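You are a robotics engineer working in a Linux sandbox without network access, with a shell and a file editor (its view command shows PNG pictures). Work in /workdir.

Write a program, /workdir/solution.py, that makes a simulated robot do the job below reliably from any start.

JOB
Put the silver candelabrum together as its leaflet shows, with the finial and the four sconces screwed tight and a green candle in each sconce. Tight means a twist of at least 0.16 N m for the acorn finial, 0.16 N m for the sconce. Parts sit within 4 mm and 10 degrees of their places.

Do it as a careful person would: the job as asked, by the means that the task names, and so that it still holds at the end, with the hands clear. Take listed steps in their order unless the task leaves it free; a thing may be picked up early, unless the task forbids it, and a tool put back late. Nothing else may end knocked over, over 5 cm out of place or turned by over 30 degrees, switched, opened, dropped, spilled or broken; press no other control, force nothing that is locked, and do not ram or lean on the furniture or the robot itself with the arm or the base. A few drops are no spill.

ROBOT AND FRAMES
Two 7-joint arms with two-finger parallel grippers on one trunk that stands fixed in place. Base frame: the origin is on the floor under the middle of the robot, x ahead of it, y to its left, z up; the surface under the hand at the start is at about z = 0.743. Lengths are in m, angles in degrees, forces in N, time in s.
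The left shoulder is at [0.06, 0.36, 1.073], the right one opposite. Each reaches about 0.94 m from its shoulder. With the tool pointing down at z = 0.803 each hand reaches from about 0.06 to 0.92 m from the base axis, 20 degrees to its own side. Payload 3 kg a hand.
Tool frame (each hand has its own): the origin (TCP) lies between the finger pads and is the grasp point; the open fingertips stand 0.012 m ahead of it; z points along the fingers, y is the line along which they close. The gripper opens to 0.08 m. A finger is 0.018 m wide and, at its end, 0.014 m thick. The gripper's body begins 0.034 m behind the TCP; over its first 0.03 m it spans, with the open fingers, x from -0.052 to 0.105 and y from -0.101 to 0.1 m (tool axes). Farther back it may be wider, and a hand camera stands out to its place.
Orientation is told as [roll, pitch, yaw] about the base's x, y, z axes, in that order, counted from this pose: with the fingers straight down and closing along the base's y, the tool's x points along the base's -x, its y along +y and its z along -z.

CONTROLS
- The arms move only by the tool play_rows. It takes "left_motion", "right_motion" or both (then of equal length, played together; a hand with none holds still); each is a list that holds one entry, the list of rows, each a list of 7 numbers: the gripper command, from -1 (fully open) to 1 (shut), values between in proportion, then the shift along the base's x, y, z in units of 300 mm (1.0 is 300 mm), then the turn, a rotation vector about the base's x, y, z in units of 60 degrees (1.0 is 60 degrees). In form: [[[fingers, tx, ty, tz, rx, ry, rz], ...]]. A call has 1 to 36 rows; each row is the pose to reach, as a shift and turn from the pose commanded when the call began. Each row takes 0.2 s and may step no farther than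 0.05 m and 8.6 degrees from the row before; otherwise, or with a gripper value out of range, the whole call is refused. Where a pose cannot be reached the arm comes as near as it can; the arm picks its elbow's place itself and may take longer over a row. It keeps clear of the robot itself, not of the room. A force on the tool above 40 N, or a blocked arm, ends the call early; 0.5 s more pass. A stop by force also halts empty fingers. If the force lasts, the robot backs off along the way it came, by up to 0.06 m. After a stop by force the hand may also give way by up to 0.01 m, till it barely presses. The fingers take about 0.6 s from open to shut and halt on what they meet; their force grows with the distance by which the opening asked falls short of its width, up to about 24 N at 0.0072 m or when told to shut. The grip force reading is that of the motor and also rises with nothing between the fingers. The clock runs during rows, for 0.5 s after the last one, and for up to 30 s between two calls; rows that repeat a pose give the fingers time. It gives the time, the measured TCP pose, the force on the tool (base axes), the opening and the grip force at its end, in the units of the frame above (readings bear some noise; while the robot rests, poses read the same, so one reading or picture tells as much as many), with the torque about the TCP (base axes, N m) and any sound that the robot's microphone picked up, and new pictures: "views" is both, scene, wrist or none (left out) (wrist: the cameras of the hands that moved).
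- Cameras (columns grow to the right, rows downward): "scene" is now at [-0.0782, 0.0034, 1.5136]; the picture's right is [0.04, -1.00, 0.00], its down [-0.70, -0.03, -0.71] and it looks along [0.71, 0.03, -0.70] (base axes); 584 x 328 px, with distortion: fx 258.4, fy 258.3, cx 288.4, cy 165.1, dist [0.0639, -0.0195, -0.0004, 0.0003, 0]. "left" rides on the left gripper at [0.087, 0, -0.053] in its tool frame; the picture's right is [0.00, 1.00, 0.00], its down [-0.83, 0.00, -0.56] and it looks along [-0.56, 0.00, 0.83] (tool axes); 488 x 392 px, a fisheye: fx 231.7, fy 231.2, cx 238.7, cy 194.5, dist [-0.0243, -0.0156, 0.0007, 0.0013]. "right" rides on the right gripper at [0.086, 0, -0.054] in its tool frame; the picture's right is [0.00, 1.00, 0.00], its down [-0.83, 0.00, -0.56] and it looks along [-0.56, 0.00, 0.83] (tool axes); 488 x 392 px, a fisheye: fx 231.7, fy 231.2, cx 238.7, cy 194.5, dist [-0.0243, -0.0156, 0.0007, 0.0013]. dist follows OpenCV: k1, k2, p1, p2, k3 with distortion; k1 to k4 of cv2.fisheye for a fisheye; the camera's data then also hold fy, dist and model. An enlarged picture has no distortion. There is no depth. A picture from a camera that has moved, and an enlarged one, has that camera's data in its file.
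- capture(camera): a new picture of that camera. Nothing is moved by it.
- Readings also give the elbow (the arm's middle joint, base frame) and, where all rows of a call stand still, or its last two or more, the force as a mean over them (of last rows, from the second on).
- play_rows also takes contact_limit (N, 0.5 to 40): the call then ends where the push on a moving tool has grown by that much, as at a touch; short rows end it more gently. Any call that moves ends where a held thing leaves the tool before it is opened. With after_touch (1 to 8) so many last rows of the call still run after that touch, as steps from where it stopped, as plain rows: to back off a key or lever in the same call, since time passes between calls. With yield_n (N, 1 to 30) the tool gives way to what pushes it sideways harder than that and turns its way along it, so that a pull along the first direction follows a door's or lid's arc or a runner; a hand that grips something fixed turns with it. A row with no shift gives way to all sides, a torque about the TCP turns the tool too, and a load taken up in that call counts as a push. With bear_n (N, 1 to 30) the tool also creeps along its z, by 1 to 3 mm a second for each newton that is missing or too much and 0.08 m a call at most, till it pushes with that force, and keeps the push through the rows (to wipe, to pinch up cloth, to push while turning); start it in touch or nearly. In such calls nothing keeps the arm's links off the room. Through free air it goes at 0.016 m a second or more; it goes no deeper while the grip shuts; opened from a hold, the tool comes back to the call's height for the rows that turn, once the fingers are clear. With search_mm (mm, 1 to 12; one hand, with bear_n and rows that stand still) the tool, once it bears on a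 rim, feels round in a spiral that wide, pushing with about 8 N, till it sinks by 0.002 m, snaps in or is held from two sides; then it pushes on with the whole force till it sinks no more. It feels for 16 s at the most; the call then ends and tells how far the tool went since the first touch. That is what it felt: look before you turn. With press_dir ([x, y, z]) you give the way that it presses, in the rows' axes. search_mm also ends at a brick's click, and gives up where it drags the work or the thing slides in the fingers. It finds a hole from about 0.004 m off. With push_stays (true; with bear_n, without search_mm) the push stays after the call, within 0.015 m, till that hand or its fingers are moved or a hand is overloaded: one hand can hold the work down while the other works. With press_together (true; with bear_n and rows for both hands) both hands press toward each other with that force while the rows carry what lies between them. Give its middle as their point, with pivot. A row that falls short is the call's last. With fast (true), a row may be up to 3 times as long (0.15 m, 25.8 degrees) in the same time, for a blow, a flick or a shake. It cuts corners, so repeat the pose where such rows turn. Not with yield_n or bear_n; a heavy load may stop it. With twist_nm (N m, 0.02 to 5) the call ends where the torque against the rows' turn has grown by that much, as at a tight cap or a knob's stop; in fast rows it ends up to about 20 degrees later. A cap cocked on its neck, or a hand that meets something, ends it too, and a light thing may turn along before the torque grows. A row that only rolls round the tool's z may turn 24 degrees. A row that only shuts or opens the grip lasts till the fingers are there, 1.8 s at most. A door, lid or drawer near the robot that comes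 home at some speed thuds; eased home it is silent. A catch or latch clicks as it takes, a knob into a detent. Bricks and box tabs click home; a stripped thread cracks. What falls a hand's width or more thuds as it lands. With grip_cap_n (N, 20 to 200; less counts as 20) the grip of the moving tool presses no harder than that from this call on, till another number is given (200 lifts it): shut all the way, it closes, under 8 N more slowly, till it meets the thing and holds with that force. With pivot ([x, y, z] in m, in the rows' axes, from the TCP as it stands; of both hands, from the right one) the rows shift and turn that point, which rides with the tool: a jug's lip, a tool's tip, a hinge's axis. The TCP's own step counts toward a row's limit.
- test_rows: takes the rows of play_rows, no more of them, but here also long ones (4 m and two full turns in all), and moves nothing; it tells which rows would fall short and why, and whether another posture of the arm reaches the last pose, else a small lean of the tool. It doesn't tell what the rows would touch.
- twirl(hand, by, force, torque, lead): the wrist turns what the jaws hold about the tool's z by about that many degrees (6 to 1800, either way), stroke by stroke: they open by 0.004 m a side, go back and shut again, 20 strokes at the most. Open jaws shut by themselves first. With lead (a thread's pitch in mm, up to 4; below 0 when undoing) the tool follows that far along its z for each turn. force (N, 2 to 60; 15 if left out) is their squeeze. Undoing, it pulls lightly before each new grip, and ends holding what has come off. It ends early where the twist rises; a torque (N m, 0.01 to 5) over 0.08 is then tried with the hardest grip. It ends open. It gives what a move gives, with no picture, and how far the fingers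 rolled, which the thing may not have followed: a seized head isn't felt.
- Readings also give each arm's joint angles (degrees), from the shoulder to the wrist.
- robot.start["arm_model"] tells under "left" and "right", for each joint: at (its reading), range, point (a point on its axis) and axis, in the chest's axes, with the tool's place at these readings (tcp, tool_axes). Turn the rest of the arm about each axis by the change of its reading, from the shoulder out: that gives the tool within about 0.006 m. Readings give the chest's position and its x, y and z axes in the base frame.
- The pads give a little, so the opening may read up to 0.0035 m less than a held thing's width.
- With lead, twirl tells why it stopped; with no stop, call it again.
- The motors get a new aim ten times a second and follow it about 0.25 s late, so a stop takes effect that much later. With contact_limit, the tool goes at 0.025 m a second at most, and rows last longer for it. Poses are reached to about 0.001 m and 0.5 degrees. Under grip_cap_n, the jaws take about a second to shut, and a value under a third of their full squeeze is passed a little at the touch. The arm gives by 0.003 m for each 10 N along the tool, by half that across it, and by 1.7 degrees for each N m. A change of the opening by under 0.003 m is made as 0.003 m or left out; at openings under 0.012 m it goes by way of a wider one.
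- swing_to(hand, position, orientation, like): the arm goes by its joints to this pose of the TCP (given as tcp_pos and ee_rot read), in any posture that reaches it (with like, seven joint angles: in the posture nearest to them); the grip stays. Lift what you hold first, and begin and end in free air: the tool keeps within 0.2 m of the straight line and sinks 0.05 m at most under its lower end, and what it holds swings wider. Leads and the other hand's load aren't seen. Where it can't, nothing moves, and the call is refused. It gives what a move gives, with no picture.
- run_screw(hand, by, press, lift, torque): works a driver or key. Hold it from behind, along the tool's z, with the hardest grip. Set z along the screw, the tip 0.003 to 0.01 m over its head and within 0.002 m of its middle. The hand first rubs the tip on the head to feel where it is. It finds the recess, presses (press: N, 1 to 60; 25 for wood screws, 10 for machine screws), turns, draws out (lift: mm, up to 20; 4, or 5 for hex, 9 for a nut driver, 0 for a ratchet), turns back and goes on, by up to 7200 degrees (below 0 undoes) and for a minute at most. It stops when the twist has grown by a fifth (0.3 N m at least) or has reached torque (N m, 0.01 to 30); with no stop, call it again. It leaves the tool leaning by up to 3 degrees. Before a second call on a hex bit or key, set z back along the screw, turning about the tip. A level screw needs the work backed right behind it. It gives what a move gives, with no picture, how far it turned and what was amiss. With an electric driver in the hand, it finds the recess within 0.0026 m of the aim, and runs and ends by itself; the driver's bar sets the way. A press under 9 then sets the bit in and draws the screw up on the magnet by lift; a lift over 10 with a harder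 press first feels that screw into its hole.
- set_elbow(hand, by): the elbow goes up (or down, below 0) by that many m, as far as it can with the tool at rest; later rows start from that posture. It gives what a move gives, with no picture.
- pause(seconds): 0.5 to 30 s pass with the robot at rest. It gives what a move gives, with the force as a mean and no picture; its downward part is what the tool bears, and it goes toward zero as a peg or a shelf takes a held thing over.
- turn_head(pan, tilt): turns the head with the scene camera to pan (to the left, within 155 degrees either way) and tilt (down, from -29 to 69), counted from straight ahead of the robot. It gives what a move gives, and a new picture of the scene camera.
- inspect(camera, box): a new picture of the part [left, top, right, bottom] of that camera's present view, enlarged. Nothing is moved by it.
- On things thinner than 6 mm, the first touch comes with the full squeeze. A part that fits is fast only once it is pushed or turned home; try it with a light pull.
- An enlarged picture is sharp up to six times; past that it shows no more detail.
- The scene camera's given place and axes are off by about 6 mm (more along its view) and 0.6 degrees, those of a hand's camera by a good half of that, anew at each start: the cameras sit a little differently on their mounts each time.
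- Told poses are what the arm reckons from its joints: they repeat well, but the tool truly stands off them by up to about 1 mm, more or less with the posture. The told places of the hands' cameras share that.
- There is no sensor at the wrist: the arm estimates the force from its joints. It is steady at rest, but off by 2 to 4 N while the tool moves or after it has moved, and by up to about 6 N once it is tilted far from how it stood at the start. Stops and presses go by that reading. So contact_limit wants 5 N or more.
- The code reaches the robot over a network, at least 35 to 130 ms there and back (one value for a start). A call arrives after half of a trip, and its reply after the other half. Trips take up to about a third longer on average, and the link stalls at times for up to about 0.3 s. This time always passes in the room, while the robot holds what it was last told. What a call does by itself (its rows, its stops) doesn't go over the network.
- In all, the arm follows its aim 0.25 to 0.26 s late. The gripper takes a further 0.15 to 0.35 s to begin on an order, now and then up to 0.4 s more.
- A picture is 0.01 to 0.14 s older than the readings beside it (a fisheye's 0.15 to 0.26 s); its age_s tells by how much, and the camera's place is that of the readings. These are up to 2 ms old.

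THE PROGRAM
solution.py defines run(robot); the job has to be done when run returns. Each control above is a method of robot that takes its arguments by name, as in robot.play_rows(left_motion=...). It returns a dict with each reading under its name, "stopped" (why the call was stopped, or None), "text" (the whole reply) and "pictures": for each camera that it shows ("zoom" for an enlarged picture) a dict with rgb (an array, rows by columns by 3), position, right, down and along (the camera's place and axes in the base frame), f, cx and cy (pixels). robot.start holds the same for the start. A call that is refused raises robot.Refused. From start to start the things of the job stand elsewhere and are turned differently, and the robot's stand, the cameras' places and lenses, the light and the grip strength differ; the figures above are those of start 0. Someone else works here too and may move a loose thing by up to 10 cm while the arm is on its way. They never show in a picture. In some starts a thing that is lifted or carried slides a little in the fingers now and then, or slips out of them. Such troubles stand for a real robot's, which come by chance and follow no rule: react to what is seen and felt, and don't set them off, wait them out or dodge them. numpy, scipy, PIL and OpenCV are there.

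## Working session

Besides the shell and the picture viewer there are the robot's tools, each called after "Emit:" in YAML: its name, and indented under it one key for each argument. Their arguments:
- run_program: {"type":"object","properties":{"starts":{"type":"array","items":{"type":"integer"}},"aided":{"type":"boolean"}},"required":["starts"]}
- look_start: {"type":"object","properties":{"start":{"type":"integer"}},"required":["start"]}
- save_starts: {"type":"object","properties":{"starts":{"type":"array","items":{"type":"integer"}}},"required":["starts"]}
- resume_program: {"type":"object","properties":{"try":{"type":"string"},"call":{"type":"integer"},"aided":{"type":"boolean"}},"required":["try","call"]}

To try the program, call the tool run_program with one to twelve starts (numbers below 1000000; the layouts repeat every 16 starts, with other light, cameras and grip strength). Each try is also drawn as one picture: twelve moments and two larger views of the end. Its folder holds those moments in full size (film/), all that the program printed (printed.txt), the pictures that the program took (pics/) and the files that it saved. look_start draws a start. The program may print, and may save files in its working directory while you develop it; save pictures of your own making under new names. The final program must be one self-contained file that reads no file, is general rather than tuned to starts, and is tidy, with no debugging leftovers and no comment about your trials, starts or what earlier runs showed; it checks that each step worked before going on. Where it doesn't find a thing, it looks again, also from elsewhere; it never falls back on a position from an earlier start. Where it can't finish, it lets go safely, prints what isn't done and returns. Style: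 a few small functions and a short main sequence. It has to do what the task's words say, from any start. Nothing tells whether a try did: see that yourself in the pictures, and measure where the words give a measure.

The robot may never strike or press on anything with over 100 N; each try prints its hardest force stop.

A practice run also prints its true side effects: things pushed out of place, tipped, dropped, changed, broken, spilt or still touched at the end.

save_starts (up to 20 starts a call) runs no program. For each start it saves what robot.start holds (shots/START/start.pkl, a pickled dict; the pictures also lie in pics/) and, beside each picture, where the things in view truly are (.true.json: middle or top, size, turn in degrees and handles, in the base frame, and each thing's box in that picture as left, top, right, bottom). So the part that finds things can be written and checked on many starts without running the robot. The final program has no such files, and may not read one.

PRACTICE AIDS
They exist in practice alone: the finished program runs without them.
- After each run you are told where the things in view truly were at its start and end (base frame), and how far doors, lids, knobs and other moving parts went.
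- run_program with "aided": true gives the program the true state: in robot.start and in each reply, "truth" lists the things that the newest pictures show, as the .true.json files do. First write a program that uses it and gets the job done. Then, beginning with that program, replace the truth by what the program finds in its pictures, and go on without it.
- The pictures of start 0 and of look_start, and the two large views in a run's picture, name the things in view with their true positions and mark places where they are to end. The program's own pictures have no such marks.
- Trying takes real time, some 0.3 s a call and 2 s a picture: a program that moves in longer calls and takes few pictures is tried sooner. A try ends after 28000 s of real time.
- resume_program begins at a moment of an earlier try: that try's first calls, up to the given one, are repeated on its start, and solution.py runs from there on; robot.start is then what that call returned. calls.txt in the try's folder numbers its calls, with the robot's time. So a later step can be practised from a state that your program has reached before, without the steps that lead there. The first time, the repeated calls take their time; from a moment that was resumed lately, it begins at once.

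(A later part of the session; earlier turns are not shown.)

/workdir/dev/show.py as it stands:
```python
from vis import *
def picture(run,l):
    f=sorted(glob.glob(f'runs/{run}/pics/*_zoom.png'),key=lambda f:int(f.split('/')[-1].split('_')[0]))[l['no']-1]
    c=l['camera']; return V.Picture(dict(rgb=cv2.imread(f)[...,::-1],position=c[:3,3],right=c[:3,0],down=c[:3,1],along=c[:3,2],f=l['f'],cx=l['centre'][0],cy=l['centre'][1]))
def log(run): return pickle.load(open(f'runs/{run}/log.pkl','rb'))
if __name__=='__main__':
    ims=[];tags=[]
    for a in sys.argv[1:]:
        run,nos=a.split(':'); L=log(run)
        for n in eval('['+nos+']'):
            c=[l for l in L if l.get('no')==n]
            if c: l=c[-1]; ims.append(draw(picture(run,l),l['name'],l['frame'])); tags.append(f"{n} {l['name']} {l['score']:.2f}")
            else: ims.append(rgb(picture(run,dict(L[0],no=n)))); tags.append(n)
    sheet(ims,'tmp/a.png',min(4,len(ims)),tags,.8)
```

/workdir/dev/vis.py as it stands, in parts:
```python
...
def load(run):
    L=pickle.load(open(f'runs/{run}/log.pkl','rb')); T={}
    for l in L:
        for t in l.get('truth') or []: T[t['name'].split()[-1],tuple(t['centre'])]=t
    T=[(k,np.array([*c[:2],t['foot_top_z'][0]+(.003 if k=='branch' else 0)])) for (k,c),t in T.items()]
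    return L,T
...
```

```bash
cd /workdir && for s in 3 4; do echo == $s; grep -e HELD -e LIFT -e MISHAP -e SHORT -e SEARCH -e HEARD -e PICK -e twirl runs/016_start$s/trace.txt | cut -c1-150 | tr -s ' '; done
```

```text
== 3
[16 25s] SHORT right [ 0.671 -0.064 0.91 ] [-9.9 -4. 0. ] [-0.4 -0.3 -0.1] [20.4, 65.0, 13.9, 38.4, -10.4, 112.2, 3.6]
[28 57s] PICK right foot [0.764 0.023 0.857] y174 t10
[35 69s] #14 LIFT foot err [0.2 0.5 2.9] tilt 0 w 8.0
[41 84s] #15 HELD foot err [ 0.7 -0.8 4. ] tilt 1 w 8.0
[43 89s] SHORT right [ 0.603 -0.518 0.856] [ 0.1 -0.7 4.5] [-0.2 0.1 -0.1] [-44.0, 21.9, 25.5, 130.3, -25.0, 21.4, -160.5]
[50 100s] PICK right stem [0.662 0.17 0.79 ] y176 t35
[57 112s] #18 LIFT stem err [ 0.2 -0.2 0.4] tilt 0 w 38.6
[62 122s] #20 HELD stem err [ 0.4 -0.3 0.4] tilt 0 w 38.6
[77 158s] PICK left branch [0.846 0.204 0.772] y-164 t10
[84 169s] #23 LIFT hub err [-1.3 -0.2 0.4] tilt 0 w 28.8
[86 172s] #24 HELD hub err [-0.7 0.2 -0.1] tilt 0 w 28.8
[97 197s] PICK right branch [0.661 0.087 0.772] y44 t0
[104 209s] #26 LIFT hub err [-0.2 -0.1 0.6] tilt 0 w 28.8
[109 218s] #28 HELD hub err [ 0. -0.3 0.3] tilt 0 w 28.8
[121 243s] PICK left finial [0.678 0.273 0.758] y0 t0
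[128 254s] #31 LIFT finial err [ 1. 0.3 -0. ] tilt 0 w 25.1
[131 258s] #32 HELD finial err [ 1.5 0.1 -0.2] tilt 0 w 25.1
[141 280s] PICK right finial [0.598 0.153 0.758] y-2 t0
[148 292s] #34 LIFT finial err [0.4 0.2 0.4] tilt 0 w 25.6
[153 301s] #36 HELD finial err [0.5 0.1 0.9] tilt 0 w 25.6
[158 370s] twirl 1030.0 [0.04, 0.05, 0.0] [2.1, 0.9, -0.6] [0.6025, -0.5192, 0.8927]
[159 430s] twirl 900.0 [-0.17, -0.03, -0.28] [0.7, 0.8, -0.7] [0.6027, -0.5189, 0.8905]
[160 466s] twirl 263.0 [0.13, 0.14, 0.01] [1.2, 0.2, -0.8] [0.6021, -0.5194, 0.89]
[167 477s] PICK right pan [ 0.784 -0.096 0.758] y-72 t0
[174 489s] #39 LIFT pan err [-0.6 0.5 0.8] tilt 0 w 46.6
[178 495s] #41 HELD pan err [-0.7 -0.2 0.5] tilt 0 w 46.6
[189 515s] PICK right pan [ 0.633 -0.084 0.758] y-48 t0
[196 527s] #44 LIFT pan err [-0.3 0.6 -0.1] tilt 0 w 46.1
[201 535s] #46 HELD pan err [-0.6 0.1 0.6] tilt 0 w 46.1
[212 556s] PICK right pan [ 0.705 -0.1 0.758] y61 t0
[219 568s] #49 LIFT pan err [0.5 0.1 0.3] tilt 0 w 47.2
[224 576s] #51 HELD pan err [ 0.5 -0.1 -0.2] tilt 1 w 47.2
[236 599s] PICK right pan [ 0.878 -0.082 0.761] y154 t35
[243 611s] #54 LIFT pan err [ 0.1 -0.4 0.3] tilt 0 w 46.5
[245 613s] #55 HELD pan err [ 0.7 -0.1 -0.1] tilt 0 w 46.5
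[254 634s] PICK right pan [ 0.74 -0.052 0.758] y23 t0
[261 645s] #57 LIFT pan err [-0. 0.5 0.4] tilt 0 w 46.8
[265 652s] #59 HELD pan err [ 0. -0.3 0.8] tilt 0 w 46.8
[276 671s] PICK right sconce [ 0.557 -0.115 0.772] y-4 t0
[283 682s] #62 LIFT sconce err [-0.2 -0.3 0.2] tilt 0 w 30.1
[287 689s] #64 HELD sconce err [-0.8 -0.5 0.5] tilt 0 w 30.1
[291 697s] SHORT right [ 0.679 -0.481 0.912] [-0.2 -0. 5.8] [0.1 0.1 0.2] [-8.4, 24.4, -2.9, 108.8, 1.8, 46.8, -2.2]
[292 712s] SEARCH ['the right tool went since the first touch: [0.0051, 0.0076, -0.0044]']
[295 778s] twirl 1030.0 [0.05, 0.06, -0.34] [0.9, 0.6, -0.7] [0.6846, -0.4727, 0.9112]
[296 800s] twirl 42.0 [-0.02, 0.06, -0.04] [1.3, 1.3, -0.4] [0.6848, -0.4736, 0.911]
[303 812s] PICK right sconce [ 0.66 -0.158 0.772] y-86 t0
[310 824s] #67 LIFT sconce err [ 0.2 -0.6 0.6] tilt 0 w 28.8
[314 831s] #69 HELD sconce err [-0.2 -0.1 0.4] tilt 1 w 28.8
[319 901s] twirl 1030.0 [0.08, 0.33, -0.08] [1.0, -0.1, -1.9] [0.6482, -0.5869, 0.9112]
[320 923s] twirl 42.0 [-0.1, 0.12, -0.06] [2.0, 0.1, -0.4] [0.6478, -0.5871, 0.9111]
[327 934s] PICK right sconce [ 0.772 -0.178 0.772] y-97 t0
[334 946s] #72 LIFT sconce err [ 0.3 -0.2 0.4] tilt 0 w 29.5
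[338 954s] #74 HELD sconce err [-0.7 -0.3 -0. ] tilt 0 w 29.5
[342 962s] SHORT right [ 0.535 -0.549 0.912] [-0.5 -0.1 5.7] [-0.1 0.1 -0. ] [-6.3, 7.5, -15.3, 134.7, 3.3, 38.3, 0.4]
[343 971s] SEARCH ['the right tool went since the first touch: [-0.0074, -0.001, -0.0001]', 'stopped in row 3 (right hand): it sank and bears again,
[346 1038s] twirl 1000.0 [0.03, -0.02, -0.15] [0.3, -0.5, -2.1] [0.5261, -0.5502, 0.9097]
[347 1061s] twirl 87.0 [0.0, 0.16, -0.19] [1.4, 0.1, -0.2] [0.5265, -0.5505, 0.9091]
[355 1074s] MISHAP the sconce is not seen where it is expected
[370 1108s] MISHAP the sconce is not seen where it is expected
[384 1139s] MISHAP the sconce is not seen where it is expected
== 4
[16 25s] SHORT right [0.621 0.034 0.91 ] [-14.6 -9.4 0.5] [ 0.2 -0.1 0.4] [29.2, 66.3, 16.2, 36.2, -13.0, 113.6, 4.5]
[28 60s] PICK right foot [ 0.728 -0.003 0.843] y2 t0
[35 71s] #14 LIFT foot err [-0.2 -0.4 -0.5] tilt 0 w 11.2
[41 86s] #15 HELD foot err [-0.7 -0.1 -0.8] tilt 0 w 11.2
[51 107s] PICK right stem [0.653 0.151 0.776] y177 t35
[58 118s] #18 LIFT stem err [ 0. -0.4 -0.1] tilt 0 w 36.0
[63 128s] #20 HELD stem err [-0.8 0.2 -0.5] tilt 0 w 36.0
[77 161s] PICK left branch [0.827 0.21 0.758] y-16 t0
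[84 173s] #23 LIFT hub err [-1.5 0.3 -0.4] tilt 0 w 28.9
[89 181s] #24 HELD hub err [-1.6 0.6 -0.1] tilt 0 w 28.9
[99 202s] PICK right branch [0.637 0.126 0.758] y30 t0
[106 215s] #26 LIFT hub err [-0.8 0.5 -0.2] tilt 0 w 28.9
[111 224s] #28 HELD hub err [-0.2 -0.2 -1.1] tilt 0 w 28.9
[123 250s] PICK right finial [0.665 0.234 0.747] y-179 t28
[130 261s] #31 LIFT finial err [-1. 0.4 -0.6] tilt 0 w 25.3
[132 264s] #32 HELD finial err [-0.6 0.5 -0.3] tilt 0 w 25.3
[142 285s] PICK right finial [0.624 0.128 0.744] y0 t0
[149 296s] #34 LIFT finial err [-0.7 -0.6 -0.6] tilt 0 w 25.3
[154 305s] #36 HELD finial err [-0.2 -0.3 -0.2] tilt 0 w 25.3
[159 376s] twirl 1030.0 [-0.02, 0.11, 0.02] [0.6, -0.6, -0.9] [0.6059, -0.525, 0.8771]
[160 438s] twirl 900.0 [-0.07, 0.05, 0.14] [0.4, 0.5, 1.3] [0.6057, -0.5258, 0.8742]
[161 475s] twirl 293.0 [0.1, -0.02, -0.02] [-1.0, -0.9, 0.9] [0.6056, -0.5258, 0.8734]
[168 488s] PICK right pan [0.597 0.013 0.744] y3 t0
[175 500s] #39 LIFT pan err [-1. 0.3 -0.8] tilt 0 w 46.9
[180 508s] #41 HELD pan err [-0.7 -0.3 -0.9] tilt 0 w 46.9
[191 528s] PICK right pan [ 0.708 -0.119 0.744] y2 t0
[198 540s] #44 LIFT pan err [-0.9 0.1 -0.4] tilt 0 w 46.7
[203 548s] #46 HELD pan err [-0.7 0.7 -1.1] tilt 0 w 46.7
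[214 568s] PICK right pan [ 0.783 -0.13 0.744] y65 t0
[221 580s] #49 LIFT pan err [-0.9 -0.5 -1. ] tilt 0 w 47.1
[225 586s] #51 HELD pan err [-0.8 -0.1 -0.3] tilt 0 w 47.1
[237 610s] PICK right pan [ 0.871 -0.019 0.747] y180 t40
[244 622s] #54 LIFT pan err [ 0.1 -0.2 -0.7] tilt 0 w 46.9
[246 624s] #55 HELD pan err [ 0.2 -0.1 -0.4] tilt 0 w 46.9
[256 645s] PICK right pan [ 0.742 -0.047 0.744] y-1 t0
[263 657s] #57 LIFT pan err [-1.5 0.1 -0.9] tilt 0 w 46.9
[267 663s] #59 HELD pan err [-0.8 0.5 -1. ] tilt 0 w 46.9
[278 682s] PICK right sconce [ 0.796 -0.2 0.758] y3 t0
[285 694s] #62 LIFT sconce err [-1.2 0.2 -0.5] tilt 0 w 30.1
[289 700s] #64 HELD sconce err [-1.2 0.2 -0.4] tilt 0 w 30.1
[294 775s] twirl 1020.0 [0.12, 0.26, 0.01] [3.1, -0.7, 0.2] [0.6646, -0.5868, 0.8958]
[295 817s] twirl 249.0 [-0.08, 0.13, 0.24] [-0.2, -0.2, 0.0] [0.6628, -0.5801, 0.8937]
[295 817s] STOP twirl the grip shut on nothing [-1.2, 1.6, 1.6] [-0.2, -0.2, 0.0]
[297 821s] MISHAP the sconce did not tighten
[309 845s] PICK right sconce [ 0.593 -0.181 0.758] y-79 t0
[316 856s] #70 LIFT sconce err [-0.8 0.6 -0.2] tilt 0 w 30.3
[319 863s] MISHAP the pan is not seen where it is expected
[323 869s] #72 HELD sconce err [-1.2 0.8 -1.2] tilt 0 w 30.3
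[341 908s] PICK right sconce [ 0.626 -0.798 0.758] y0 t0
[348 920s] #78 LIFT sconce err [-1.3 1.5 -0.5] tilt 0 w 30.1
[352 925s] #80 HELD sconce err [-1.4 0.1 -0.8] tilt 0 w 30.1
[354 928s] SHORT right [ 0.688 -0.58 0.915] [ 0.3 -0.1 18.4] [0.2 0.1 0. ] [-25.8, 28.8, 7.4, 99.2, -4.6, 52.3, 1.0]
[355 943s] SEARCH ['the right tool went since the first touch: [0.0043, -0.012, -0.0001]']
[357 946s] SHORT right [ 0.692 -0.592 0.898] [-0.2 -0.5 35.9] [ 0. -0. 0.1] [-26.2, 30.0, 6.8, 97.3, -3.9, 52.6, -0.7]
[357 946s] MISHAP the sconce does not go on
[358 949s] SHORT right [ 0.596 -0.798 0.89 ] [-1.6 -2. -1.5] [0.1 0.1 0.1] [-37.7, 37.0, -2.1, 92.4, 1.6, 50.7, 1.2]
[361 955s] #81 HELD sconce err [-2.6 2.7 -1.2] tilt 7 w 29.9
```

```bash
cd /workdir && awk '$1>=52 && $1<=58' runs/016_start0/joints.txt | tr -s ' '; echo; awk '$1>=52 && $1<=56' runs/016_start2/joints.txt| tr -s ' '; echo;  awk '$1>=74 && $1<=79' runs/016_start5/joints.txt| tr -s ' '; echo;  awk '($1>=80 && $1<=84)||($1>=101 && $1<=106)' runs/016_start6/joints.txt| tr -s ' '; python3 dev/show.py 016_start0:18 016_start5:24 016_start6:18,23
```

```text
52 play_ r [0.649 0.26 0.796] [ 0 35 -135] [ 26 75 33 59 -62 23 -148] [-1.2, 0.0, -1.5] 0.0538
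53 play_ r [0.649 0.26 0.789] [ 0 35 -135] [ 26 76 33 58 -61 23 -148] [-2.2, -0.6, -0.8] 0.0538
54 play_ r [0.649 0.259 0.789] [ 0 35 -135] [ 26 76 33 58 -61 23 -148] [-1.8, -1.3, -0.6] 0.0381
55 play_ r [0.649 0.259 0.814] [ 0 35 -135] [ 24 74 36 61 -63 25 -147] [-1.5, -0.6, -3.4] 0.0358
57 play_ r [0.649 0.259 0.858] [ 0 35 -135] [ 22 68 37 64 -62 27 -147] [-1.2, -1.8, -3.1] 0.0358
58 play_ r [0.659 0.07 0.887] [ 0 35 156] [ 27 42 17 90 -61 49 -76] [0.8, 1.2, -1.1] 0.0

52 play_ r [0.636 0.208 0.788] [ 0 35 -135] [ 21 66 27 75 -67 15 -138] [-1.0, 2.7, -0.8] 0.054
53 play_ r [0.636 0.209 0.783] [ 0 35 -135] [ 21 67 28 74 -66 15 -139] [-0.5, 0.3, 0.6] 0.054
54 play_ r [0.635 0.208 0.782] [ -1 35 -135] [ 21 67 27 74 -67 14 -139] [-0.1, 1.8, -2.2] 0.0388
55 play_ r [0.636 0.209 0.811] [ 0 35 -135] [ 20 64 29 77 -65 16 -140] [-1.9, 1.9, 2.7] 0.0308
56 play_ r [0.577 0.185 0.808] [ -1 35 -134] [ 22 55 23 91 -76 9 -123] [-0.4, -0.1, -0.5] 0.0

74 play_ r [0.624 0.202 0.789] [ 0 35 -135] [ 22 64 25 79 -67 13 -135] [-0.9, -1.8, 2.8] 0.054
75 play_ r [0.624 0.202 0.789] [ 0 35 -135] [ 23 63 24 79 -67 12 -134] [-1.5, -1.1, 0.1] 0.0384
76 play_ r [0.624 0.202 0.814] [ 0 35 -135] [ 21 60 26 81 -66 14 -136] [-1.6, -0.6, -1.8] 0.0384
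78 play_ r [0.624 0.201 0.887] [ 0 35 -135] [ 17 53 31 86 -61 18 -141] [-0.3, -2.2, 1.7] 0.0286
79 play_ r [0.569 0.184 0.819] [ 0 35 -134] [ 25 51 20 93 -75 8 -122] [0.1, -1.2, 1.2] 0.0

80 play_ r [ 0.75 -0.43 0.758] [ 0 0 -35] [-36 60 37 87 -44 49 53] [1.7, 0.9, -0.1] 0.0449
81 play_ r [ 0.75 -0.431 0.758] [ 0 0 -35] [-36 60 37 87 -44 48 53] [1.0, 0.0, 0.2] 0.0289
82 play_ r [ 0.75 -0.43 0.783] [ 0 0 -35] [-37 57 38 88 -43 50 52] [2.1, -0.3, -3.1] 0.0289
84 play_ r [ 0.75 -0.431 0.844] [ 0 0 -35] [-40 51 42 90 -40 54 51] [1.3, 0.8, -1.4] 0.0
101 play_ r [ 0.754 -0.42 0.758] [ 0 0 -38] [-145 -71 126 84 63 59 4] [1.5, 0.8, 0.4] 0.0449
102 play_ r [ 0.754 -0.42 0.759] [ 0 0 -38] [-144 -70 126 84 63 59 4] [1.1, 2.0, 1.4] 0.0289
103 play_ r [ 0.753 -0.419 0.783] [ 0 0 -38] [-143 -68 124 86 62 61 4] [1.3, 0.1, -3.7] 0.0289
105 play_ r [ 0.754 -0.419 0.891] [ 0 0 -38] [-139 -60 117 88 56 68 5] [2.1, 1.7, -0.6] 0.0047
106 play_ r [ 0.731 -0.44 0.789] [ 0 0 -41] [-142 -67 122 91 63 60 2] [1.1, 1.1, -1.3] 0.0
```

View /workdir/tmp/a.png

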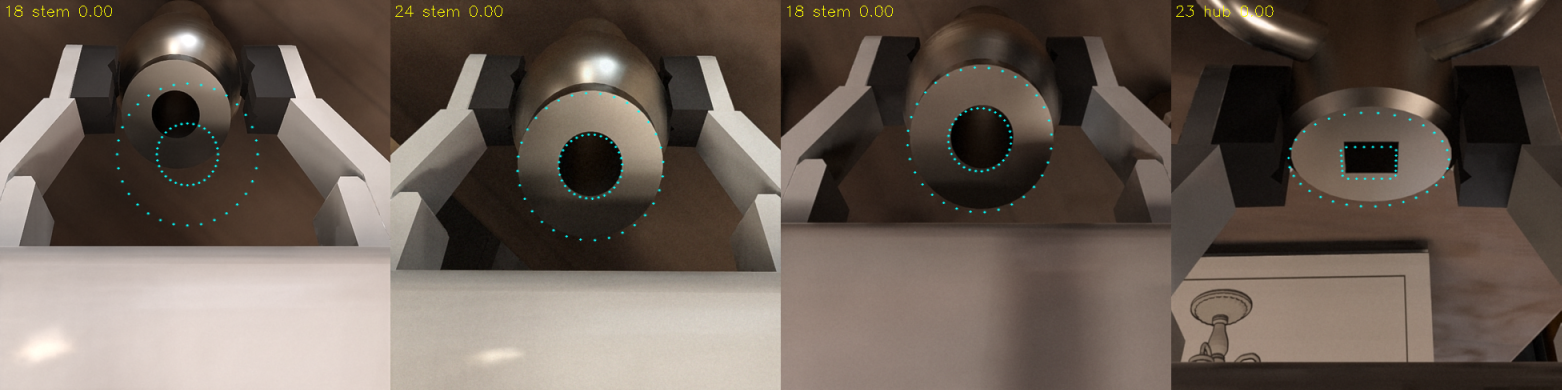

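```bash
cd /workdir && python3 dev/show.py 016_start0:21,22 016_start2:20,21 016_start5:27,28 016_start4:63,71; awk '$1>=286 && $1<=297' runs/016_start4/joints.txt| tr -s ' '; awk '$1>=284 && $1<=298' runs/016_start3/joints.txt| tr -s ' '; grep -e '#6[0-9]' -e '#7[0-9]' -e '#8' runs/016_start3/trace.txt | cut -c1-120
```

```text
286 play_ r [ 0.796 -0.2 0.876] [ 0 0 15] [16 50 -6 72 5 58 -5] [1.0, 0.4, -0.9] 0.0301
287 play_ r [ 0.734 -0.624 0.948] [ 0 0 -25] [ -9 40 -17 81 12 62 -3] [0.6, 0.4, -2.7] 0.0301
290 play_ r [ 0.664 -0.586 0.947] [ 0 0 -25] [ -4 25 -18 104 10 52 -2] [1.6, -0.8, 0.1] 0.0301
291 play_ r [ 0.664 -0.586 0.915] [ 0 0 -25] [ -3 28 -19 105 12 49 -4] [1.2, -0.5, 0.6] 0.0301
292 play_ r [ 0.664 -0.586 0.915] [ 0 0 -25] [ -3 28 -20 105 12 49 -3] [0.8, -0.4, 0.4] 0.0301
293 play_ r [ 0.664 -0.587 0.898] [ 0 0 -25] [ -3 30 -19 105 13 47 -4] [-0.1, 0.4, 3.5] 0.0301
294 twirl r [ 0.665 -0.587 0.896] [ 0 0 -145] [ 8 33 -31 105 22 48 110] [3.1, -0.7, 0.2] 0.0471
295 twirl r [ 0.663 -0.58 0.894] [ 0 0 19] [-18 28 -2 106 1 45 -40] [-0.2, -0.2, 0.0] 0.0
296 play_ r [ 0.663 -0.58 0.894] [ 0 0 19] [-18 28 -2 106 1 45 -40] [0.1, 0.4, 0.1] 0.0461
297 play_ r [ 0.663 -0.58 0.979] [ 0 0 19] [-18 21 -2 104 1 55 -39] [0.8, -0.2, 1.3] 0.0461
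284 play_ r [ 0.557 -0.115 0.89 ] [ 0 0 22] [ 14 17 12 127 -6 37 8] [0.3, 0.6, -2.6] 0.0301
285 play_ r [ 0.764 -0.492 0.961] [ 0 0 -10] [-9 36 -3 83 2 61 -2] [0.6, 0.8, -1.4] 0.0301
288 play_ r [ 0.679 -0.48 0.961] [ 0 0 -10] [ -8 21 -3 107 2 52 -2] [2.0, 1.5, -2.1] 0.0301
289 play_ r [ 0.679 -0.48 0.929] [ 0 0 -10] [ -8 23 -3 108 2 48 -3] [1.6, 0.7, -2.3] 0.0301
290 play_ r [ 0.679 -0.481 0.929] [ 0 0 -10] [ -8 23 -3 108 2 48 -2] [2.0, 0.6, -2.3] 0.0301
291 play_ r [ 0.679 -0.481 0.918] [ 0 0 -10] [ -8 24 -3 109 2 47 -2] [1.8, 0.5, -1.5] 0.0301
292 play_ r [ 0.684 -0.473 0.913] [ 0 0 -13] [ -7 26 -3 108 2 47 1] [2.6, -5.1, 5.1] 0.03
293 play_ r [ 0.684 -0.473 0.913] [ 0 0 -13] [ -7 26 -3 108 2 47 1] [2.8, -5.0, 5.1] 0.03
294 play_ r [ 0.684 -0.473 0.913] [ 0 0 -13] [ -7 26 -3 108 2 47 1] [2.2, -4.8, 6.8] 0.03
295 twirl r [ 0.685 -0.473 0.911] [ 0 0 -143] [ 22 31 -35 107 22 50 118] [0.9, 0.6, -0.7] 0.047
296 twirl r [ 0.685 -0.474 0.911] [ 0 1 44] [ -8 26 -2 107 1 48 -54] [1.3, 1.3, -0.4] 0.0461
297 play_ r [ 0.685 -0.474 0.911] [ 0 1 44] [ -8 26 -2 107 1 48 -54] [1.3, 1.3, -0.6] 0.0461
298 play_ r [ 0.685 -0.474 0.996] [ 0 1 44] [ -8 20 -2 103 0 58 -54] [1.8, 1.4, -0.2] 0.0461
[272 663s]   #60 pan 0.63 d [ 0.5 -0.4 -0.5] 0.0 err [ 0.1  0.4 -0.1] tilt 0
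[276 671s]   #61 sconce 0.79 d [-0.4  0.3  0. ] 0.0 err [-0.7 -0.4  0.5] tilt 0
[283 682s]   #62 LIFT sconce err [-0.2 -0.3  0.2] tilt 0 w 30.1
[286 689s]   #63 pan 0.65 d [ 0.3 -0.6  0. ] 0.0 err [-0.2  0.5  0.5] tilt 0
[287 689s]   #64 HELD sconce err [-0.8 -0.5  0.5] tilt 0 w 30.1
[299 803s]   #65 sconce 0.18 d [3.  3.  7.2] 0.0 err [-3.2 -4.5  7.7] tilt 0
[303 812s]   #66 sconce 0.80 d [0.2 0.7 0. ] 0.0 err [ 0.1 -0.3  0.5] tilt 0
[310 824s]   #67 LIFT sconce err [ 0.2 -0.6  0.6] tilt 0 w 28.8
[313 831s]   #68 pan 0.52 d [5.8 8.7 0. ] 0.0 err [0.4 1.1 0.5] tilt 0
[314 831s]   #69 HELD sconce err [-0.2 -0.1  0.4] tilt 1 w 28.8
[323 926s]   #70 sconce 0.79 d [-0.7 -1.1 -0.5] 0.0 err [-0.3 -0.1  0. ] tilt 0
[327 934s]   #71 sconce 0.80 d [0.1 1.2 0. ] 0.0 err [0.3 0.1 0.5] tilt 0
[334 946s]   #72 LIFT sconce err [ 0.3 -0.2  0.4] tilt 0 w 29.5
[337 954s]   #73 pan 0.59 d [7.  9.7 0. ] 0.0 err [-0.  -0.2  0.5] tilt 0
[338 954s]   #74 HELD sconce err [-0.7 -0.3 -0. ] tilt 0 w 29.5
[350 1064s]   #75 sconce 0.29 d [-3.   0.2 -8. ] 0.0 err [ 6.   2.  -7.5] tilt 0
[355 1074s]   #76 sconce 0.18 d [0.6 1.  0. ] 0.0 err [ 0.8 -0.5  0.5] tilt 0
[370 1108s]   #81 sconce 0.18 d [0.3 0.5 0. ] 0.0 err [ 0.5 -0.4  0.5] tilt 0
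[384 1139s]   #86 sconce 0.29 d [-0.3  1.   0. ] 0.0 err [ 0.1 -0.4  0.5] tilt 0
```

View /workdir/tmp/a.png

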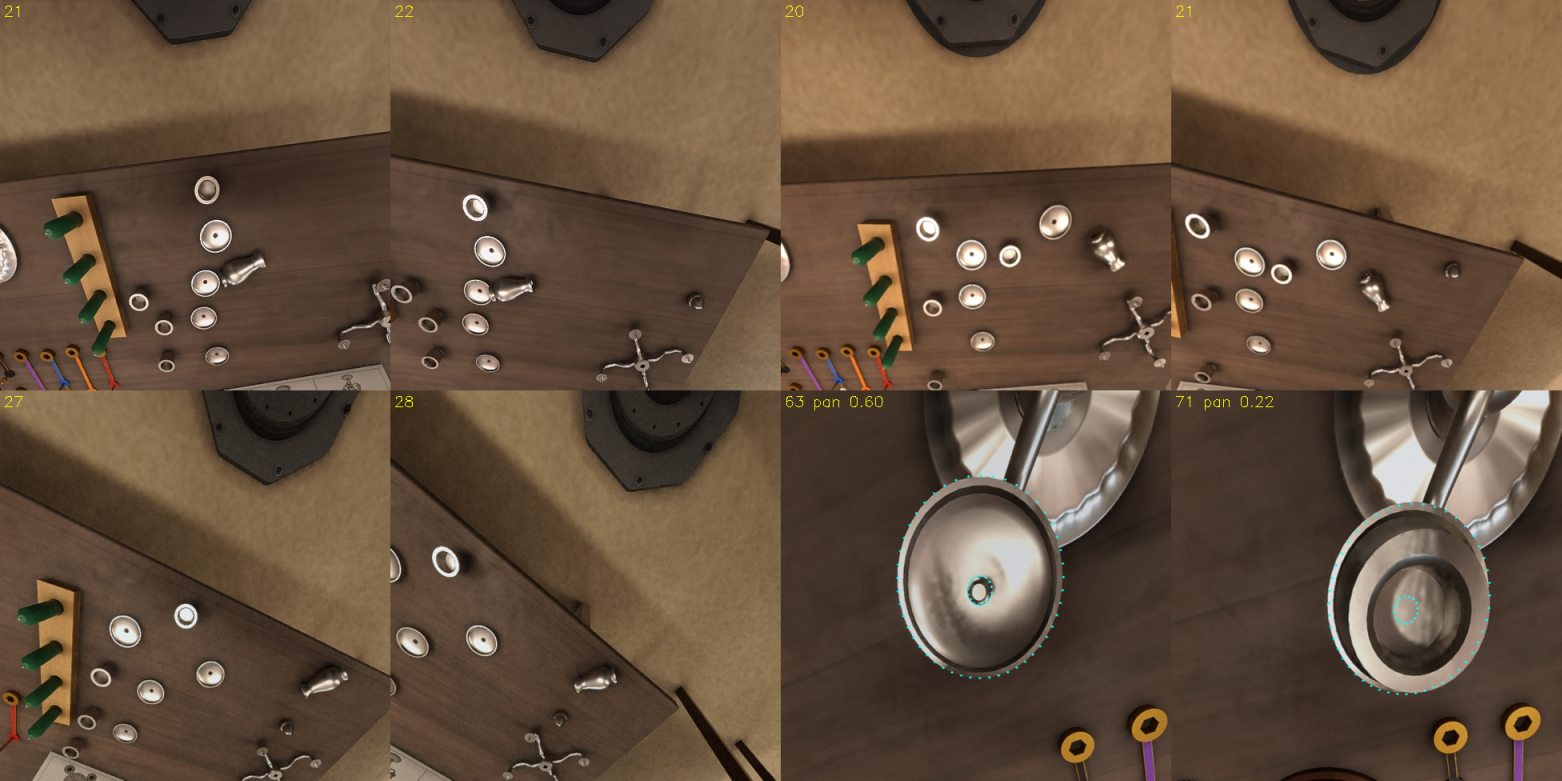

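```bash
cd /workdir && cat > dev/tr.py <<'EOF'
import sys,pickle
run,kind=sys.argv[1:3]; last=None
for l in pickle.load(open(f'runs/{run}/log.pkl','rb')):
    T=[(t['centre'],t.get('turn',t.get('turned')),t['tilt']) for t in l.get('truth') or [] if t['name'].endswith(kind)]
    if T and T!=last: print(l['no'],l['name'],T); last=T
EOF
python3 - <<'EOF'
import pickle
L=pickle.load(open('/workdir/runs/016_start4/log.pkl','rb'))
print([l for l in L if l.get('truth')][-1]['truth'][0])
EOF
python3 dev/tr.py 016_start4 foot | tail -8; python3 dev/tr.py 016_start3 foot | tail -5; grep -l twirl dev/e*.py; grep -h -i -B1 -A3 "torque" runs/00[5-9]*/printed.txt | cut -c1-260 | head -50
```

```text
{'name': 'candelabrum foot', 'centre': [0.678, -0.554, 0.801], 'size': [0.12, 0.12, 0.141], 'yaw': 130.0, 'tilt': 0, 'foot_top_z': [0.731, 0.872]}
5 pan [([0.729, -0.003, 0.801], None, 0)]
14 foot [([0.729, -0.003, 0.826], None, 0)]
15 foot [([0.606, -0.526, 0.832], None, 0)]
16 foot [([0.606, -0.526, 0.801], None, 0)]
69 sconce [([0.623, -0.528, 0.801], None, 0)]
81 sconce [([0.678, -0.554, 0.801], None, 0)]
16 foot [([0.603, -0.519, 0.815], None, 0)]
37 finial [([0.602, -0.519, 0.815], None, 0)]
65 sconce [([0.609, -0.511, 0.815], None, 0)]
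70 sconce [([0.61, -0.511, 0.815], None, 0)]
75 sconce [([0.605, -0.519, 0.815], None, 0)]
dev/e3.py
dev/e5.py
   TRUE acorn finial [0.69, 0.141, 0.89] 36.0 0 [0.871, 0.909]
twirl left t 232.6 cmd [0.6901 0.1405 0.8877] pos [0.6901, 0.1405, 0.8877] [0.0, -0.4, -176.5] F [-0.4, 0.3, 0.3] M [0.02, -0.01, -0.05] w 0.0395 0.0 the twist at the wrist rose to the torque asked for ['fingers rolled: 156.0', 'strokes: 3', 'stopped: the twis
34.80395150184631
   TRUE candelabrum foot [0.69, 0.141, 0.811] -90.0 0 [0.741, 0.882]
   TRUE four-armed branch [0.69, 0.141, 0.863] -90.0 0 [0.838, 0.888]
--
   TRUE sconce [0.629, 0.08, 0.898] 45.0 0 [0.879, 0.917]
twirl right t 400.6 cmd [0.6295 0.0793 0.908 ] pos [0.6295, 0.0793, 0.908] [0.0, 0.5, 92.1] F [0.5, 0.4, 0.2] M [0.13, -0.02, 0.05] w 0.0468 0.0 the twist at the wrist rose to the torque asked for ['fingers rolled: 53.0', 'strokes: 2', 'stopped: the twist at t
29.823336839675903
   TRUE candelabrum foot [0.69, 0.139, 0.811] -91.0 0 [0.741, 0.882]
   TRUE sconce [0.629, 0.08, 0.898] -16.0 0 [0.879, 0.917]
open 92.1 [0.13, -0.02, 0.05] [0.5 0.4 0.2] the twist at the wrist rose to the torque asked for []
open 59.9 [0.0, -0.14, 0.1] [-0.6  0.9  0.8] None []
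step 59.5 [-0.1, -0.11, 0.4] [-0.5  0.5  1. ] None []
step 58.5 [-0.11, 0.0, 0.33] [0.  1.  0.1] None []
```

```bash
cd /workdir && sed -i "s/t.get('turn',t.get('turned'))/t['yaw']/" dev/tr.py; python3 dev/tr.py 016_start4 foot | tail -4; python3 dev/tr.py 016_start3 foot | tail -5; cat dev/e5.py | head -50; for f in runs/00[5-9]*/printed.txt; do if grep -q '^step' $f; then echo $f; grep -A60 '^open 92' $f | cut -c1-170 | head -70; fi; done
```

```text
16 foot [([0.606, -0.526, 0.801], 177.0, 0)]
37 finial [([0.606, -0.526, 0.801], 178.0, 0)]
69 sconce [([0.623, -0.528, 0.801], -174.0, 0)]
81 sconce [([0.678, -0.554, 0.801], 130.0, 0)]
16 foot [([0.603, -0.519, 0.815], -108.0, 0)]
37 finial [([0.602, -0.519, 0.815], -108.0, 0)]
65 sconce [([0.609, -0.511, 0.815], -108.0, 0)]
70 sconce [([0.61, -0.511, 0.815], -109.0, 0)]
75 sconce [([0.605, -0.519, 0.815], -114.0, 0)]
def run(robot):
  try:
    robot.start.update(robot.pause(seconds=0.5))
    D=Dev(robot); z0=0.7413; L=D.L; Rr=D.R
    def P(xy,h): return np.array([xy[0],xy[1],z0+h])
    def turn(A,a,**k): return A.move(R=Rot.from_euler('z',-a,degrees=True).as_matrix()@A.R,**k)
    def tq(A,tag): print(tag,A.last[A.side+'_ee_rot'][2],A.last[A.side+'_moment'],A.force,A.last['stopped'],[l for l in A.last['text'].split('\n') if 'heard' in l])
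    def snap(*a,**k): D.snap(Rr,*a,**k)
    stud=Rr.p[:2].copy()
    for i in range(3):
        t=time.time()
        Rr.read(robot.twirl(hand='right',by=1800,force=15,torque=0.25,lead=1)); Rr.sync(); Rr.say('twirl'); print(time.time()-t); snap('sconce',Rr.pos,4,['sconce','foot'])
        if Rr.last['stopped']: break
    Rr.g=0.1; tq(Rr,'open'); Rr.move(R=rot(60)); tq(Rr,'open'); Rr.move(w=0)
    for i in range(5):
        turn(Rr,1); tq(Rr,'step')
    snap('sconce',Rr.pos,4,['sconce','foot'])
    Rr.move(w=0.05); tq(Rr,'open'); Rr.move(P(stud,.25))
    Rr.move([.655,-.1787,z0+.25],rot(-20))
    c,_=D.take(Rr,'candle',[.655,-.1787],z0+.085,z0+.11,rot(-20),0.045,.2); snap('candle',Rr.pos-[0,0,.03],3,['candle'])
    Rr.move(P(stud,.285),rot(45)); Rr.move(P(stud,.08+.181),hold=2); Rr.say('over');snap('candle',Rr.pos-[0,0,.03],3,['candle','sconce'])
    Rr.move(P(stud,.08+.14),contact_limit=10,step=.002,hold=2); Rr.say('on');snap('candle',Rr.pos-[0,0,.03],3,['candle','foot'])
    Rr.move(w=.045); Rr.move(P(stud,.3)); snap('candle',P(stud,.2),4,['candle','foot'])
    Rr.move([.6,-.2,z0+.3],rot(110)); Rr.move([.6,-.2,z0+.25],rot(200)); 
    Rr.move([.85,-.09,z0+.14],rot(200,35),hold=2); Rr.say('far'); print(Rr.last['text'])
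    for tilt in(10,20,30,40):
      for x in (.86,.88,.9,.91):
        d=np.array([x,-.085,z0+.028])-Rr.p; v=Rot.from_matrix(rot(200,tilt)@Rr.R.T).as_rotvec(degrees=True)
        r=robot.test_rows(right_motion=[[[0,*(d/.3).tolist(),*(v/60).tolist()]]]); print(tilt,x,r['text'])
    print(r)
  finally: dump()
runs/008_start1/printed.txt
runs/009_start1/printed.txt
open 92.1 [0.13, -0.02, 0.05] [0.5 0.4 0.2] the twist at the wrist rose to the torque asked for []
open 59.9 [0.0, -0.14, 0.1] [-0.6  0.9  0.8] None []
step 59.5 [-0.1, -0.11, 0.4] [-0.5  0.5  1. ] None []
step 58.5 [-0.11, 0.0, 0.33] [0.  1.  0.1] None []
step 57.5 [-0.04, -0.06, 0.39] [0.  1.8 0.1] None []
step 56.6 [-0.05, -0.08, 0.44] [-0.1  1.5  0. ] None []
step 55.7 [-0.05, -0.08, 0.53] [0.1 1.3 0. ] None []
   TRUE candelabrum foot [0.69, 0.139, 0.811] -91.0 0 [0.741, 0.882]
   TRUE sconce [0.629, 0.08, 0.898] -20.0 0 [0.879, 0.917]
open 55.1 [-0.09, -0.08, 0.14] [ 0.1  1.4 -0.2] None []
   where candle [0.655, -0.178, 0.796] -84.0 0
at candle right t 417.6 cmd [ 0.655  -0.1787  0.8263] pos [0.6545, -0.1789, 0.8258] [-0.2, 0.0, -20.1] F [-1.2, 1.4, 2.3] M [0.01, -0.17, 0.14] w 0.0454 0.1 None []
   where candle [0.655, -0.178, 0.796] -84.0 0
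grip right t 418.9 cmd [ 0.655  -0.1787  0.8263] pos [0.6544, -0.1789, 0.8259] [-0.2, 0.0, -20.1] F [-1.2, 1.5, 2.4] M [0.0, -0.17, 0.13] w 0.0198 35.1 None []
lift right t 422.0 cmd [ 0.655  -0.1787  1.0263] pos [0.6545, -0.1788, 1.0262] [-0.2, 0.0, -20.1] F [-1.5, 1.8, 0.6] M [-0.09, -0.21, 0.06] w 0.0198 34.8 None []
   TRUE green candle [0.655, -0.179, 0.996] -84.0 0 [0.946, 1.046]
   TRUE green candle [0.715, -0.172, 0.796] -84.0 0 [0.746, 0.846]
   TRUE green candle [0.775, -0.166, 0.796] -84.0 0 [0.746, 0.846]
over right t 425.6 cmd [0.6299 0.0801 1.0023] pos [0.6294, 0.0798, 1.0023] [0.2, 0.1, 44.7] F [-0.8, 1.2, 0.7] M [-0.02, -0.04, 0.11] w 0.0198 34.9 None []
   TRUE green candle [0.629, 0.081, 0.972] -19.0 0 [0.922, 1.023]
   TRUE sconce [0.629, 0.08, 0.898] -20.0 0 [0.879, 0.917]
on right t 429.9 cmd [0.6293 0.0798 0.9748] pos [0.6293, 0.0798, 0.9748] [0.2, 0.1, 44.7] F [0.0, 1.4, 1.9] M [-0.03, 0.02, 0.1] w 0.0198 35.3 stopped in row 18 (right ha
   TRUE candelabrum foot [0.69, 0.139, 0.811] -91.0 0 [0.741, 0.882]
   TRUE green candle [0.629, 0.081, 0.945] -19.0 0 [0.895, 0.995]
   TRUE candelabrum foot [0.69, 0.139, 0.811] -91.0 0 [0.741, 0.882]
   TRUE green candle [0.629, 0.081, 0.945] -19.0 0 [0.895, 0.995]
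far right t 439.9 cmd [ 0.85   -0.09    0.8813] pos [0.8498, -0.0893, 0.8807] [-0.2, 34.9, -159.8] F [1.4, 0.2, 1.3] M [0.11, 0.26, 0.11] w 0.0448 0.2 None []
time_s: 439.9
left_tcp_pos: [0.5008, 0.3996, 1.0498]
left_ee_rot: [-0.1, -0.2, -154.5]
left_ft_force: [-0.8, -1.2, 0.2]
left_mean force: [-0.84, -1.06, 0.13]
left_moment: [0.27, -0.09, -0.07]
left_grip_width: 0.0454
left_grip_force: 0.1
left_joint angles: [-28.5, -17.8, 22.4, 139.7, 7.9, 57.3, -165.8]
left_elbow: [0.0537, 0.3209, 1.3971]
right_tcp_pos: [0.8498, -0.0893, 0.8807]
right_ee_rot: [-0.2, 34.9, -159.8]
right_ft_force: [1.4, 0.2, 1.3]
right_mean force: [1.4, 0.86, 1.48]
right_moment: [0.11, 0.26, 0.11]
right_grip_width: 0.0448
right_grip_force: 0.2
right_joint angles: [10.0, 54.3, 10.5, 77.7, -18.7, 14.2, -170.0]
right_elbow: [0.3571, -0.2919, 1.192]
right joints allow a turn about the tool's z of: [330.0, -60.0]
chest position: [0.0001, 0.0001, 1.0731]
chest axes: [[1.0, 0.0, -0.0001], [0.0, 1.0, 0.0], [0.0001, 0.0, 1.0]]
head pan, tilt: [2.6, 44.0]
10 0.86 right hand would fall short: row 1 (row 1: the arm is stretched; short by 0.015 m and 3.0 degrees; no clear posture reaches the last pose from here)
10 0.88 right hand would fall short: row 1 (row 1: the arm is stretched; short by 0.032 m and 7.0 degrees; no clear posture reaches the last pose from here)
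10 0.9 right hand would fall short: row 1 (row 1: the arm is stretched; short by 0.047 m and 9.0 degrees; no clear posture reaches the last pose from here)
10 0.91 right hand would fall short: row 1 (row 1: the arm is stretched; short by 0.054 m and 10.0 degrees; no clear posture reaches the last pose from here)
20 0.86 every row is in reach
20 0.88 right hand would fall short: row 1 (row 1: the arm is stretched; short by 0.008 m and 1.0 degrees; no clear posture reaches the last pose from here)
20 0.9 right hand would fall short: row 1 (row 1: the arm is stretched; short by 0.03 m and 4.0 degrees; no clear posture reaches the last pose from here)
20 0.91 right hand would fall short: row 1 (row 1: the arm is stretched; short by 0.039 m and 5.0 degrees; no clear posture reaches the last pose from here)
30 0.86 every row is in reach
30 0.88 every row is in reach
30 0.9 right hand would fall short: row 1 (row 1: the arm is stretched; short by 0.007 m and 0.0 degrees; no clear posture reaches the last pose from here)
```

```bash
cd /workdir && cat > solution.py <<'EOF'
def run(robot):
    def show(r):
        print([l for l in r['text'].split('\n') if not l.startswith(('left','chest','head'))])
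        print([(t['name'],t['centre'],t['yaw']) for t in robot.capture(camera='right')['truth'] if t['centre'][1]<-.4 and t['name'][-4:] in ('foot','once')])
    show(robot.start)
    show(robot.twirl(hand='right',by=1800,force=15,torque=0.3,lead=1))
EOF
```

```text
(no output)
```

Emit:
resume_program:
  try: "016_start4"
  call: 294
  aided: true

```text
start 4: the program ran to its end; ended at 815 s after 3 calls; force stops 0; side effects: cdl sconce2 is still touched; picture: runs/017_start4/film.png
truly, at the start (base frame, m): candelabrum foot middle [0.729, -0.003, 0.801], turned -107.0 degrees; baluster stem middle [0.653, 0.151, 0.766], turned -119.0 degrees; four-armed branch middle [0.829, 0.211, 0.753], turned -117.0 degrees; drip pan middle [0.598, 0.013, 0.736], turned -109.0 degrees; green candle middle [0.574, -0.258, 0.786], turned -103.0 degrees; drip pan middle [0.709, -0.119, 0.736], turned -91.0 degrees; green candle middle [0.633, -0.271, 0.786], turned -103.0 degrees; drip pan middle [0.784, -0.129, 0.736], turned -96.0 degrees; green candle middle [0.691, -0.284, 0.786], turned -103.0 degrees; drip pan middle [0.872, -0.02, 0.736], turned -123.0 degrees; green candle middle [0.75, -0.298, 0.786], turned -103.0 degrees; acorn finial middle [0.665, 0.234, 0.75], turned -77.0 degrees; sconce middle [0.594, -0.181, 0.75], turned -80.0 degrees; sconce middle [0.672, -0.176, 0.75], turned -109.0 degrees; sconce middle [0.797, -0.2, 0.75], turned -78.0 degrees; sconce middle [0.856, -0.209, 0.75], turned -77.0 degrees
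truly, at the end (base frame, m): candelabrum foot middle [0.614, -0.529, 0.801], turned -171.0 degrees; baluster stem middle [0.614, -0.528, 0.796], turned 2.0 degrees; four-armed branch middle [0.614, -0.529, 0.853], turned -170.0 degrees; drip pan middle [0.682, -0.577, 0.872], turned -152.0 degrees; green candle middle [0.574, -0.258, 0.786], turned -103.0 degrees; drip pan middle [0.565, -0.598, 0.872], turned -128.0 degrees; green candle middle [0.633, -0.271, 0.786], turned -103.0 degrees; drip pan middle [0.544, -0.48, 0.872], turned -180.0 degrees; green candle middle [0.691, -0.284, 0.786], turned -103.0 degrees; drip pan middle [0.662, -0.459, 0.872], turned -148.0 degrees; green candle middle [0.75, -0.298, 0.786], turned -103.0 degrees; acorn finial middle [0.614, -0.529, 0.88], turned -145.0 degrees; sconce middle [0.594, -0.181, 0.75], turned -80.0 degrees; sconce middle [0.672, -0.176, 0.75], turned -109.0 degrees; sconce middle [0.683, -0.578, 0.888], turned -118.0 degrees; sconce middle [0.856, -0.209, 0.75], turned -77.0 degrees
['time_s: 774.9', 'right_tcp_pos: [0.6645, -0.5869, 0.8956]', 'right_ee_rot: [0.2, 0.3, -145.0]', 'right_ft_force: [3.1, -0.7, 0.2]', 'right_mean force: [2.99, -0.7, 0.11]', 'right_moment: [0.12, 0.26, 0.01]', 'right_grip_width: 0.0471', 'right_grip_force: 0.1', 'right_joint angles: [7.5, 32.9, -31.1, 104.8, 22.2, 48.0, 110.5]', 'right_elbow: [0.2939, -0.3719, 1.2999]', 'fingers rolled: 1020.0', 'strokes: 7']
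[('candelabrum foot', [0.607, -0.526, 0.801], 178.0), ('sconce', [0.665, -0.587, 0.888], -58.0)]
['time_s: 815.0', 'right_tcp_pos: [0.6591, -0.5894, 0.8969]', 'right_ee_rot: [0.8, 0.1, -130.7]', 'right_ft_force: [1.1, 1.0, -0.7]', 'right_mean force: [1.15, 0.95, -0.75]', 'right_moment: [-0.24, 0.16, 0.14]', 'right_grip_width: 0.0', 'right_grip_force: 20.9', 'right_joint angles: [5.0, 31.1, -28.2, 106.5, 19.4, 46.4, 97.5]', 'right_elbow: [0.2881, -0.3789, 1.306]', 'fingers rolled: 182.0', 'strokes: 3', 'stopped: the grip shut on nothing']
[('candelabrum foot', [0.614, -0.529, 0.801], -171.0), ('sconce', [0.683, -0.578, 0.888], -118.0)]
```

```bash
cd /workdir && cat > solution.py <<'EOF'
def run(robot):
    def show(r,tag):
        T=[(t['centre'][:2],t['yaw']) for t in robot.capture(camera='right')['truth'] if t['centre'][1]<-.4 and t['name'][-4:] in ('foot','once')]
        print(tag,r['time_s'],r['right_ee_rot'][2],'M',r['right_moment'][2],r['right_ft_force'],r['right_grip_width'],r['right_grip_force'],r.get('fingers rolled',''),(r['stopped'] or '')[-40:],T)
    def row(g,a,n=1,**k): return robot.play_rows(right_motion=[[[g,0,0,0,0,0,-a/60*(i+1)/n] for i in range(n)]],**k)
    show(row(-.17,-150,10),'back')
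    show(row(-.17,6),'free')
    show(row(-.17,3),'free')
    show(row(1,0),'shut')
    for i in range(3): show(row(1,10),'10')
    for i in range(16): show(row(1,3),'3')
    show(row(-.17,0),'open')
    show(row(-.17,3),'free')
EOF
```

```text
(no output)
```

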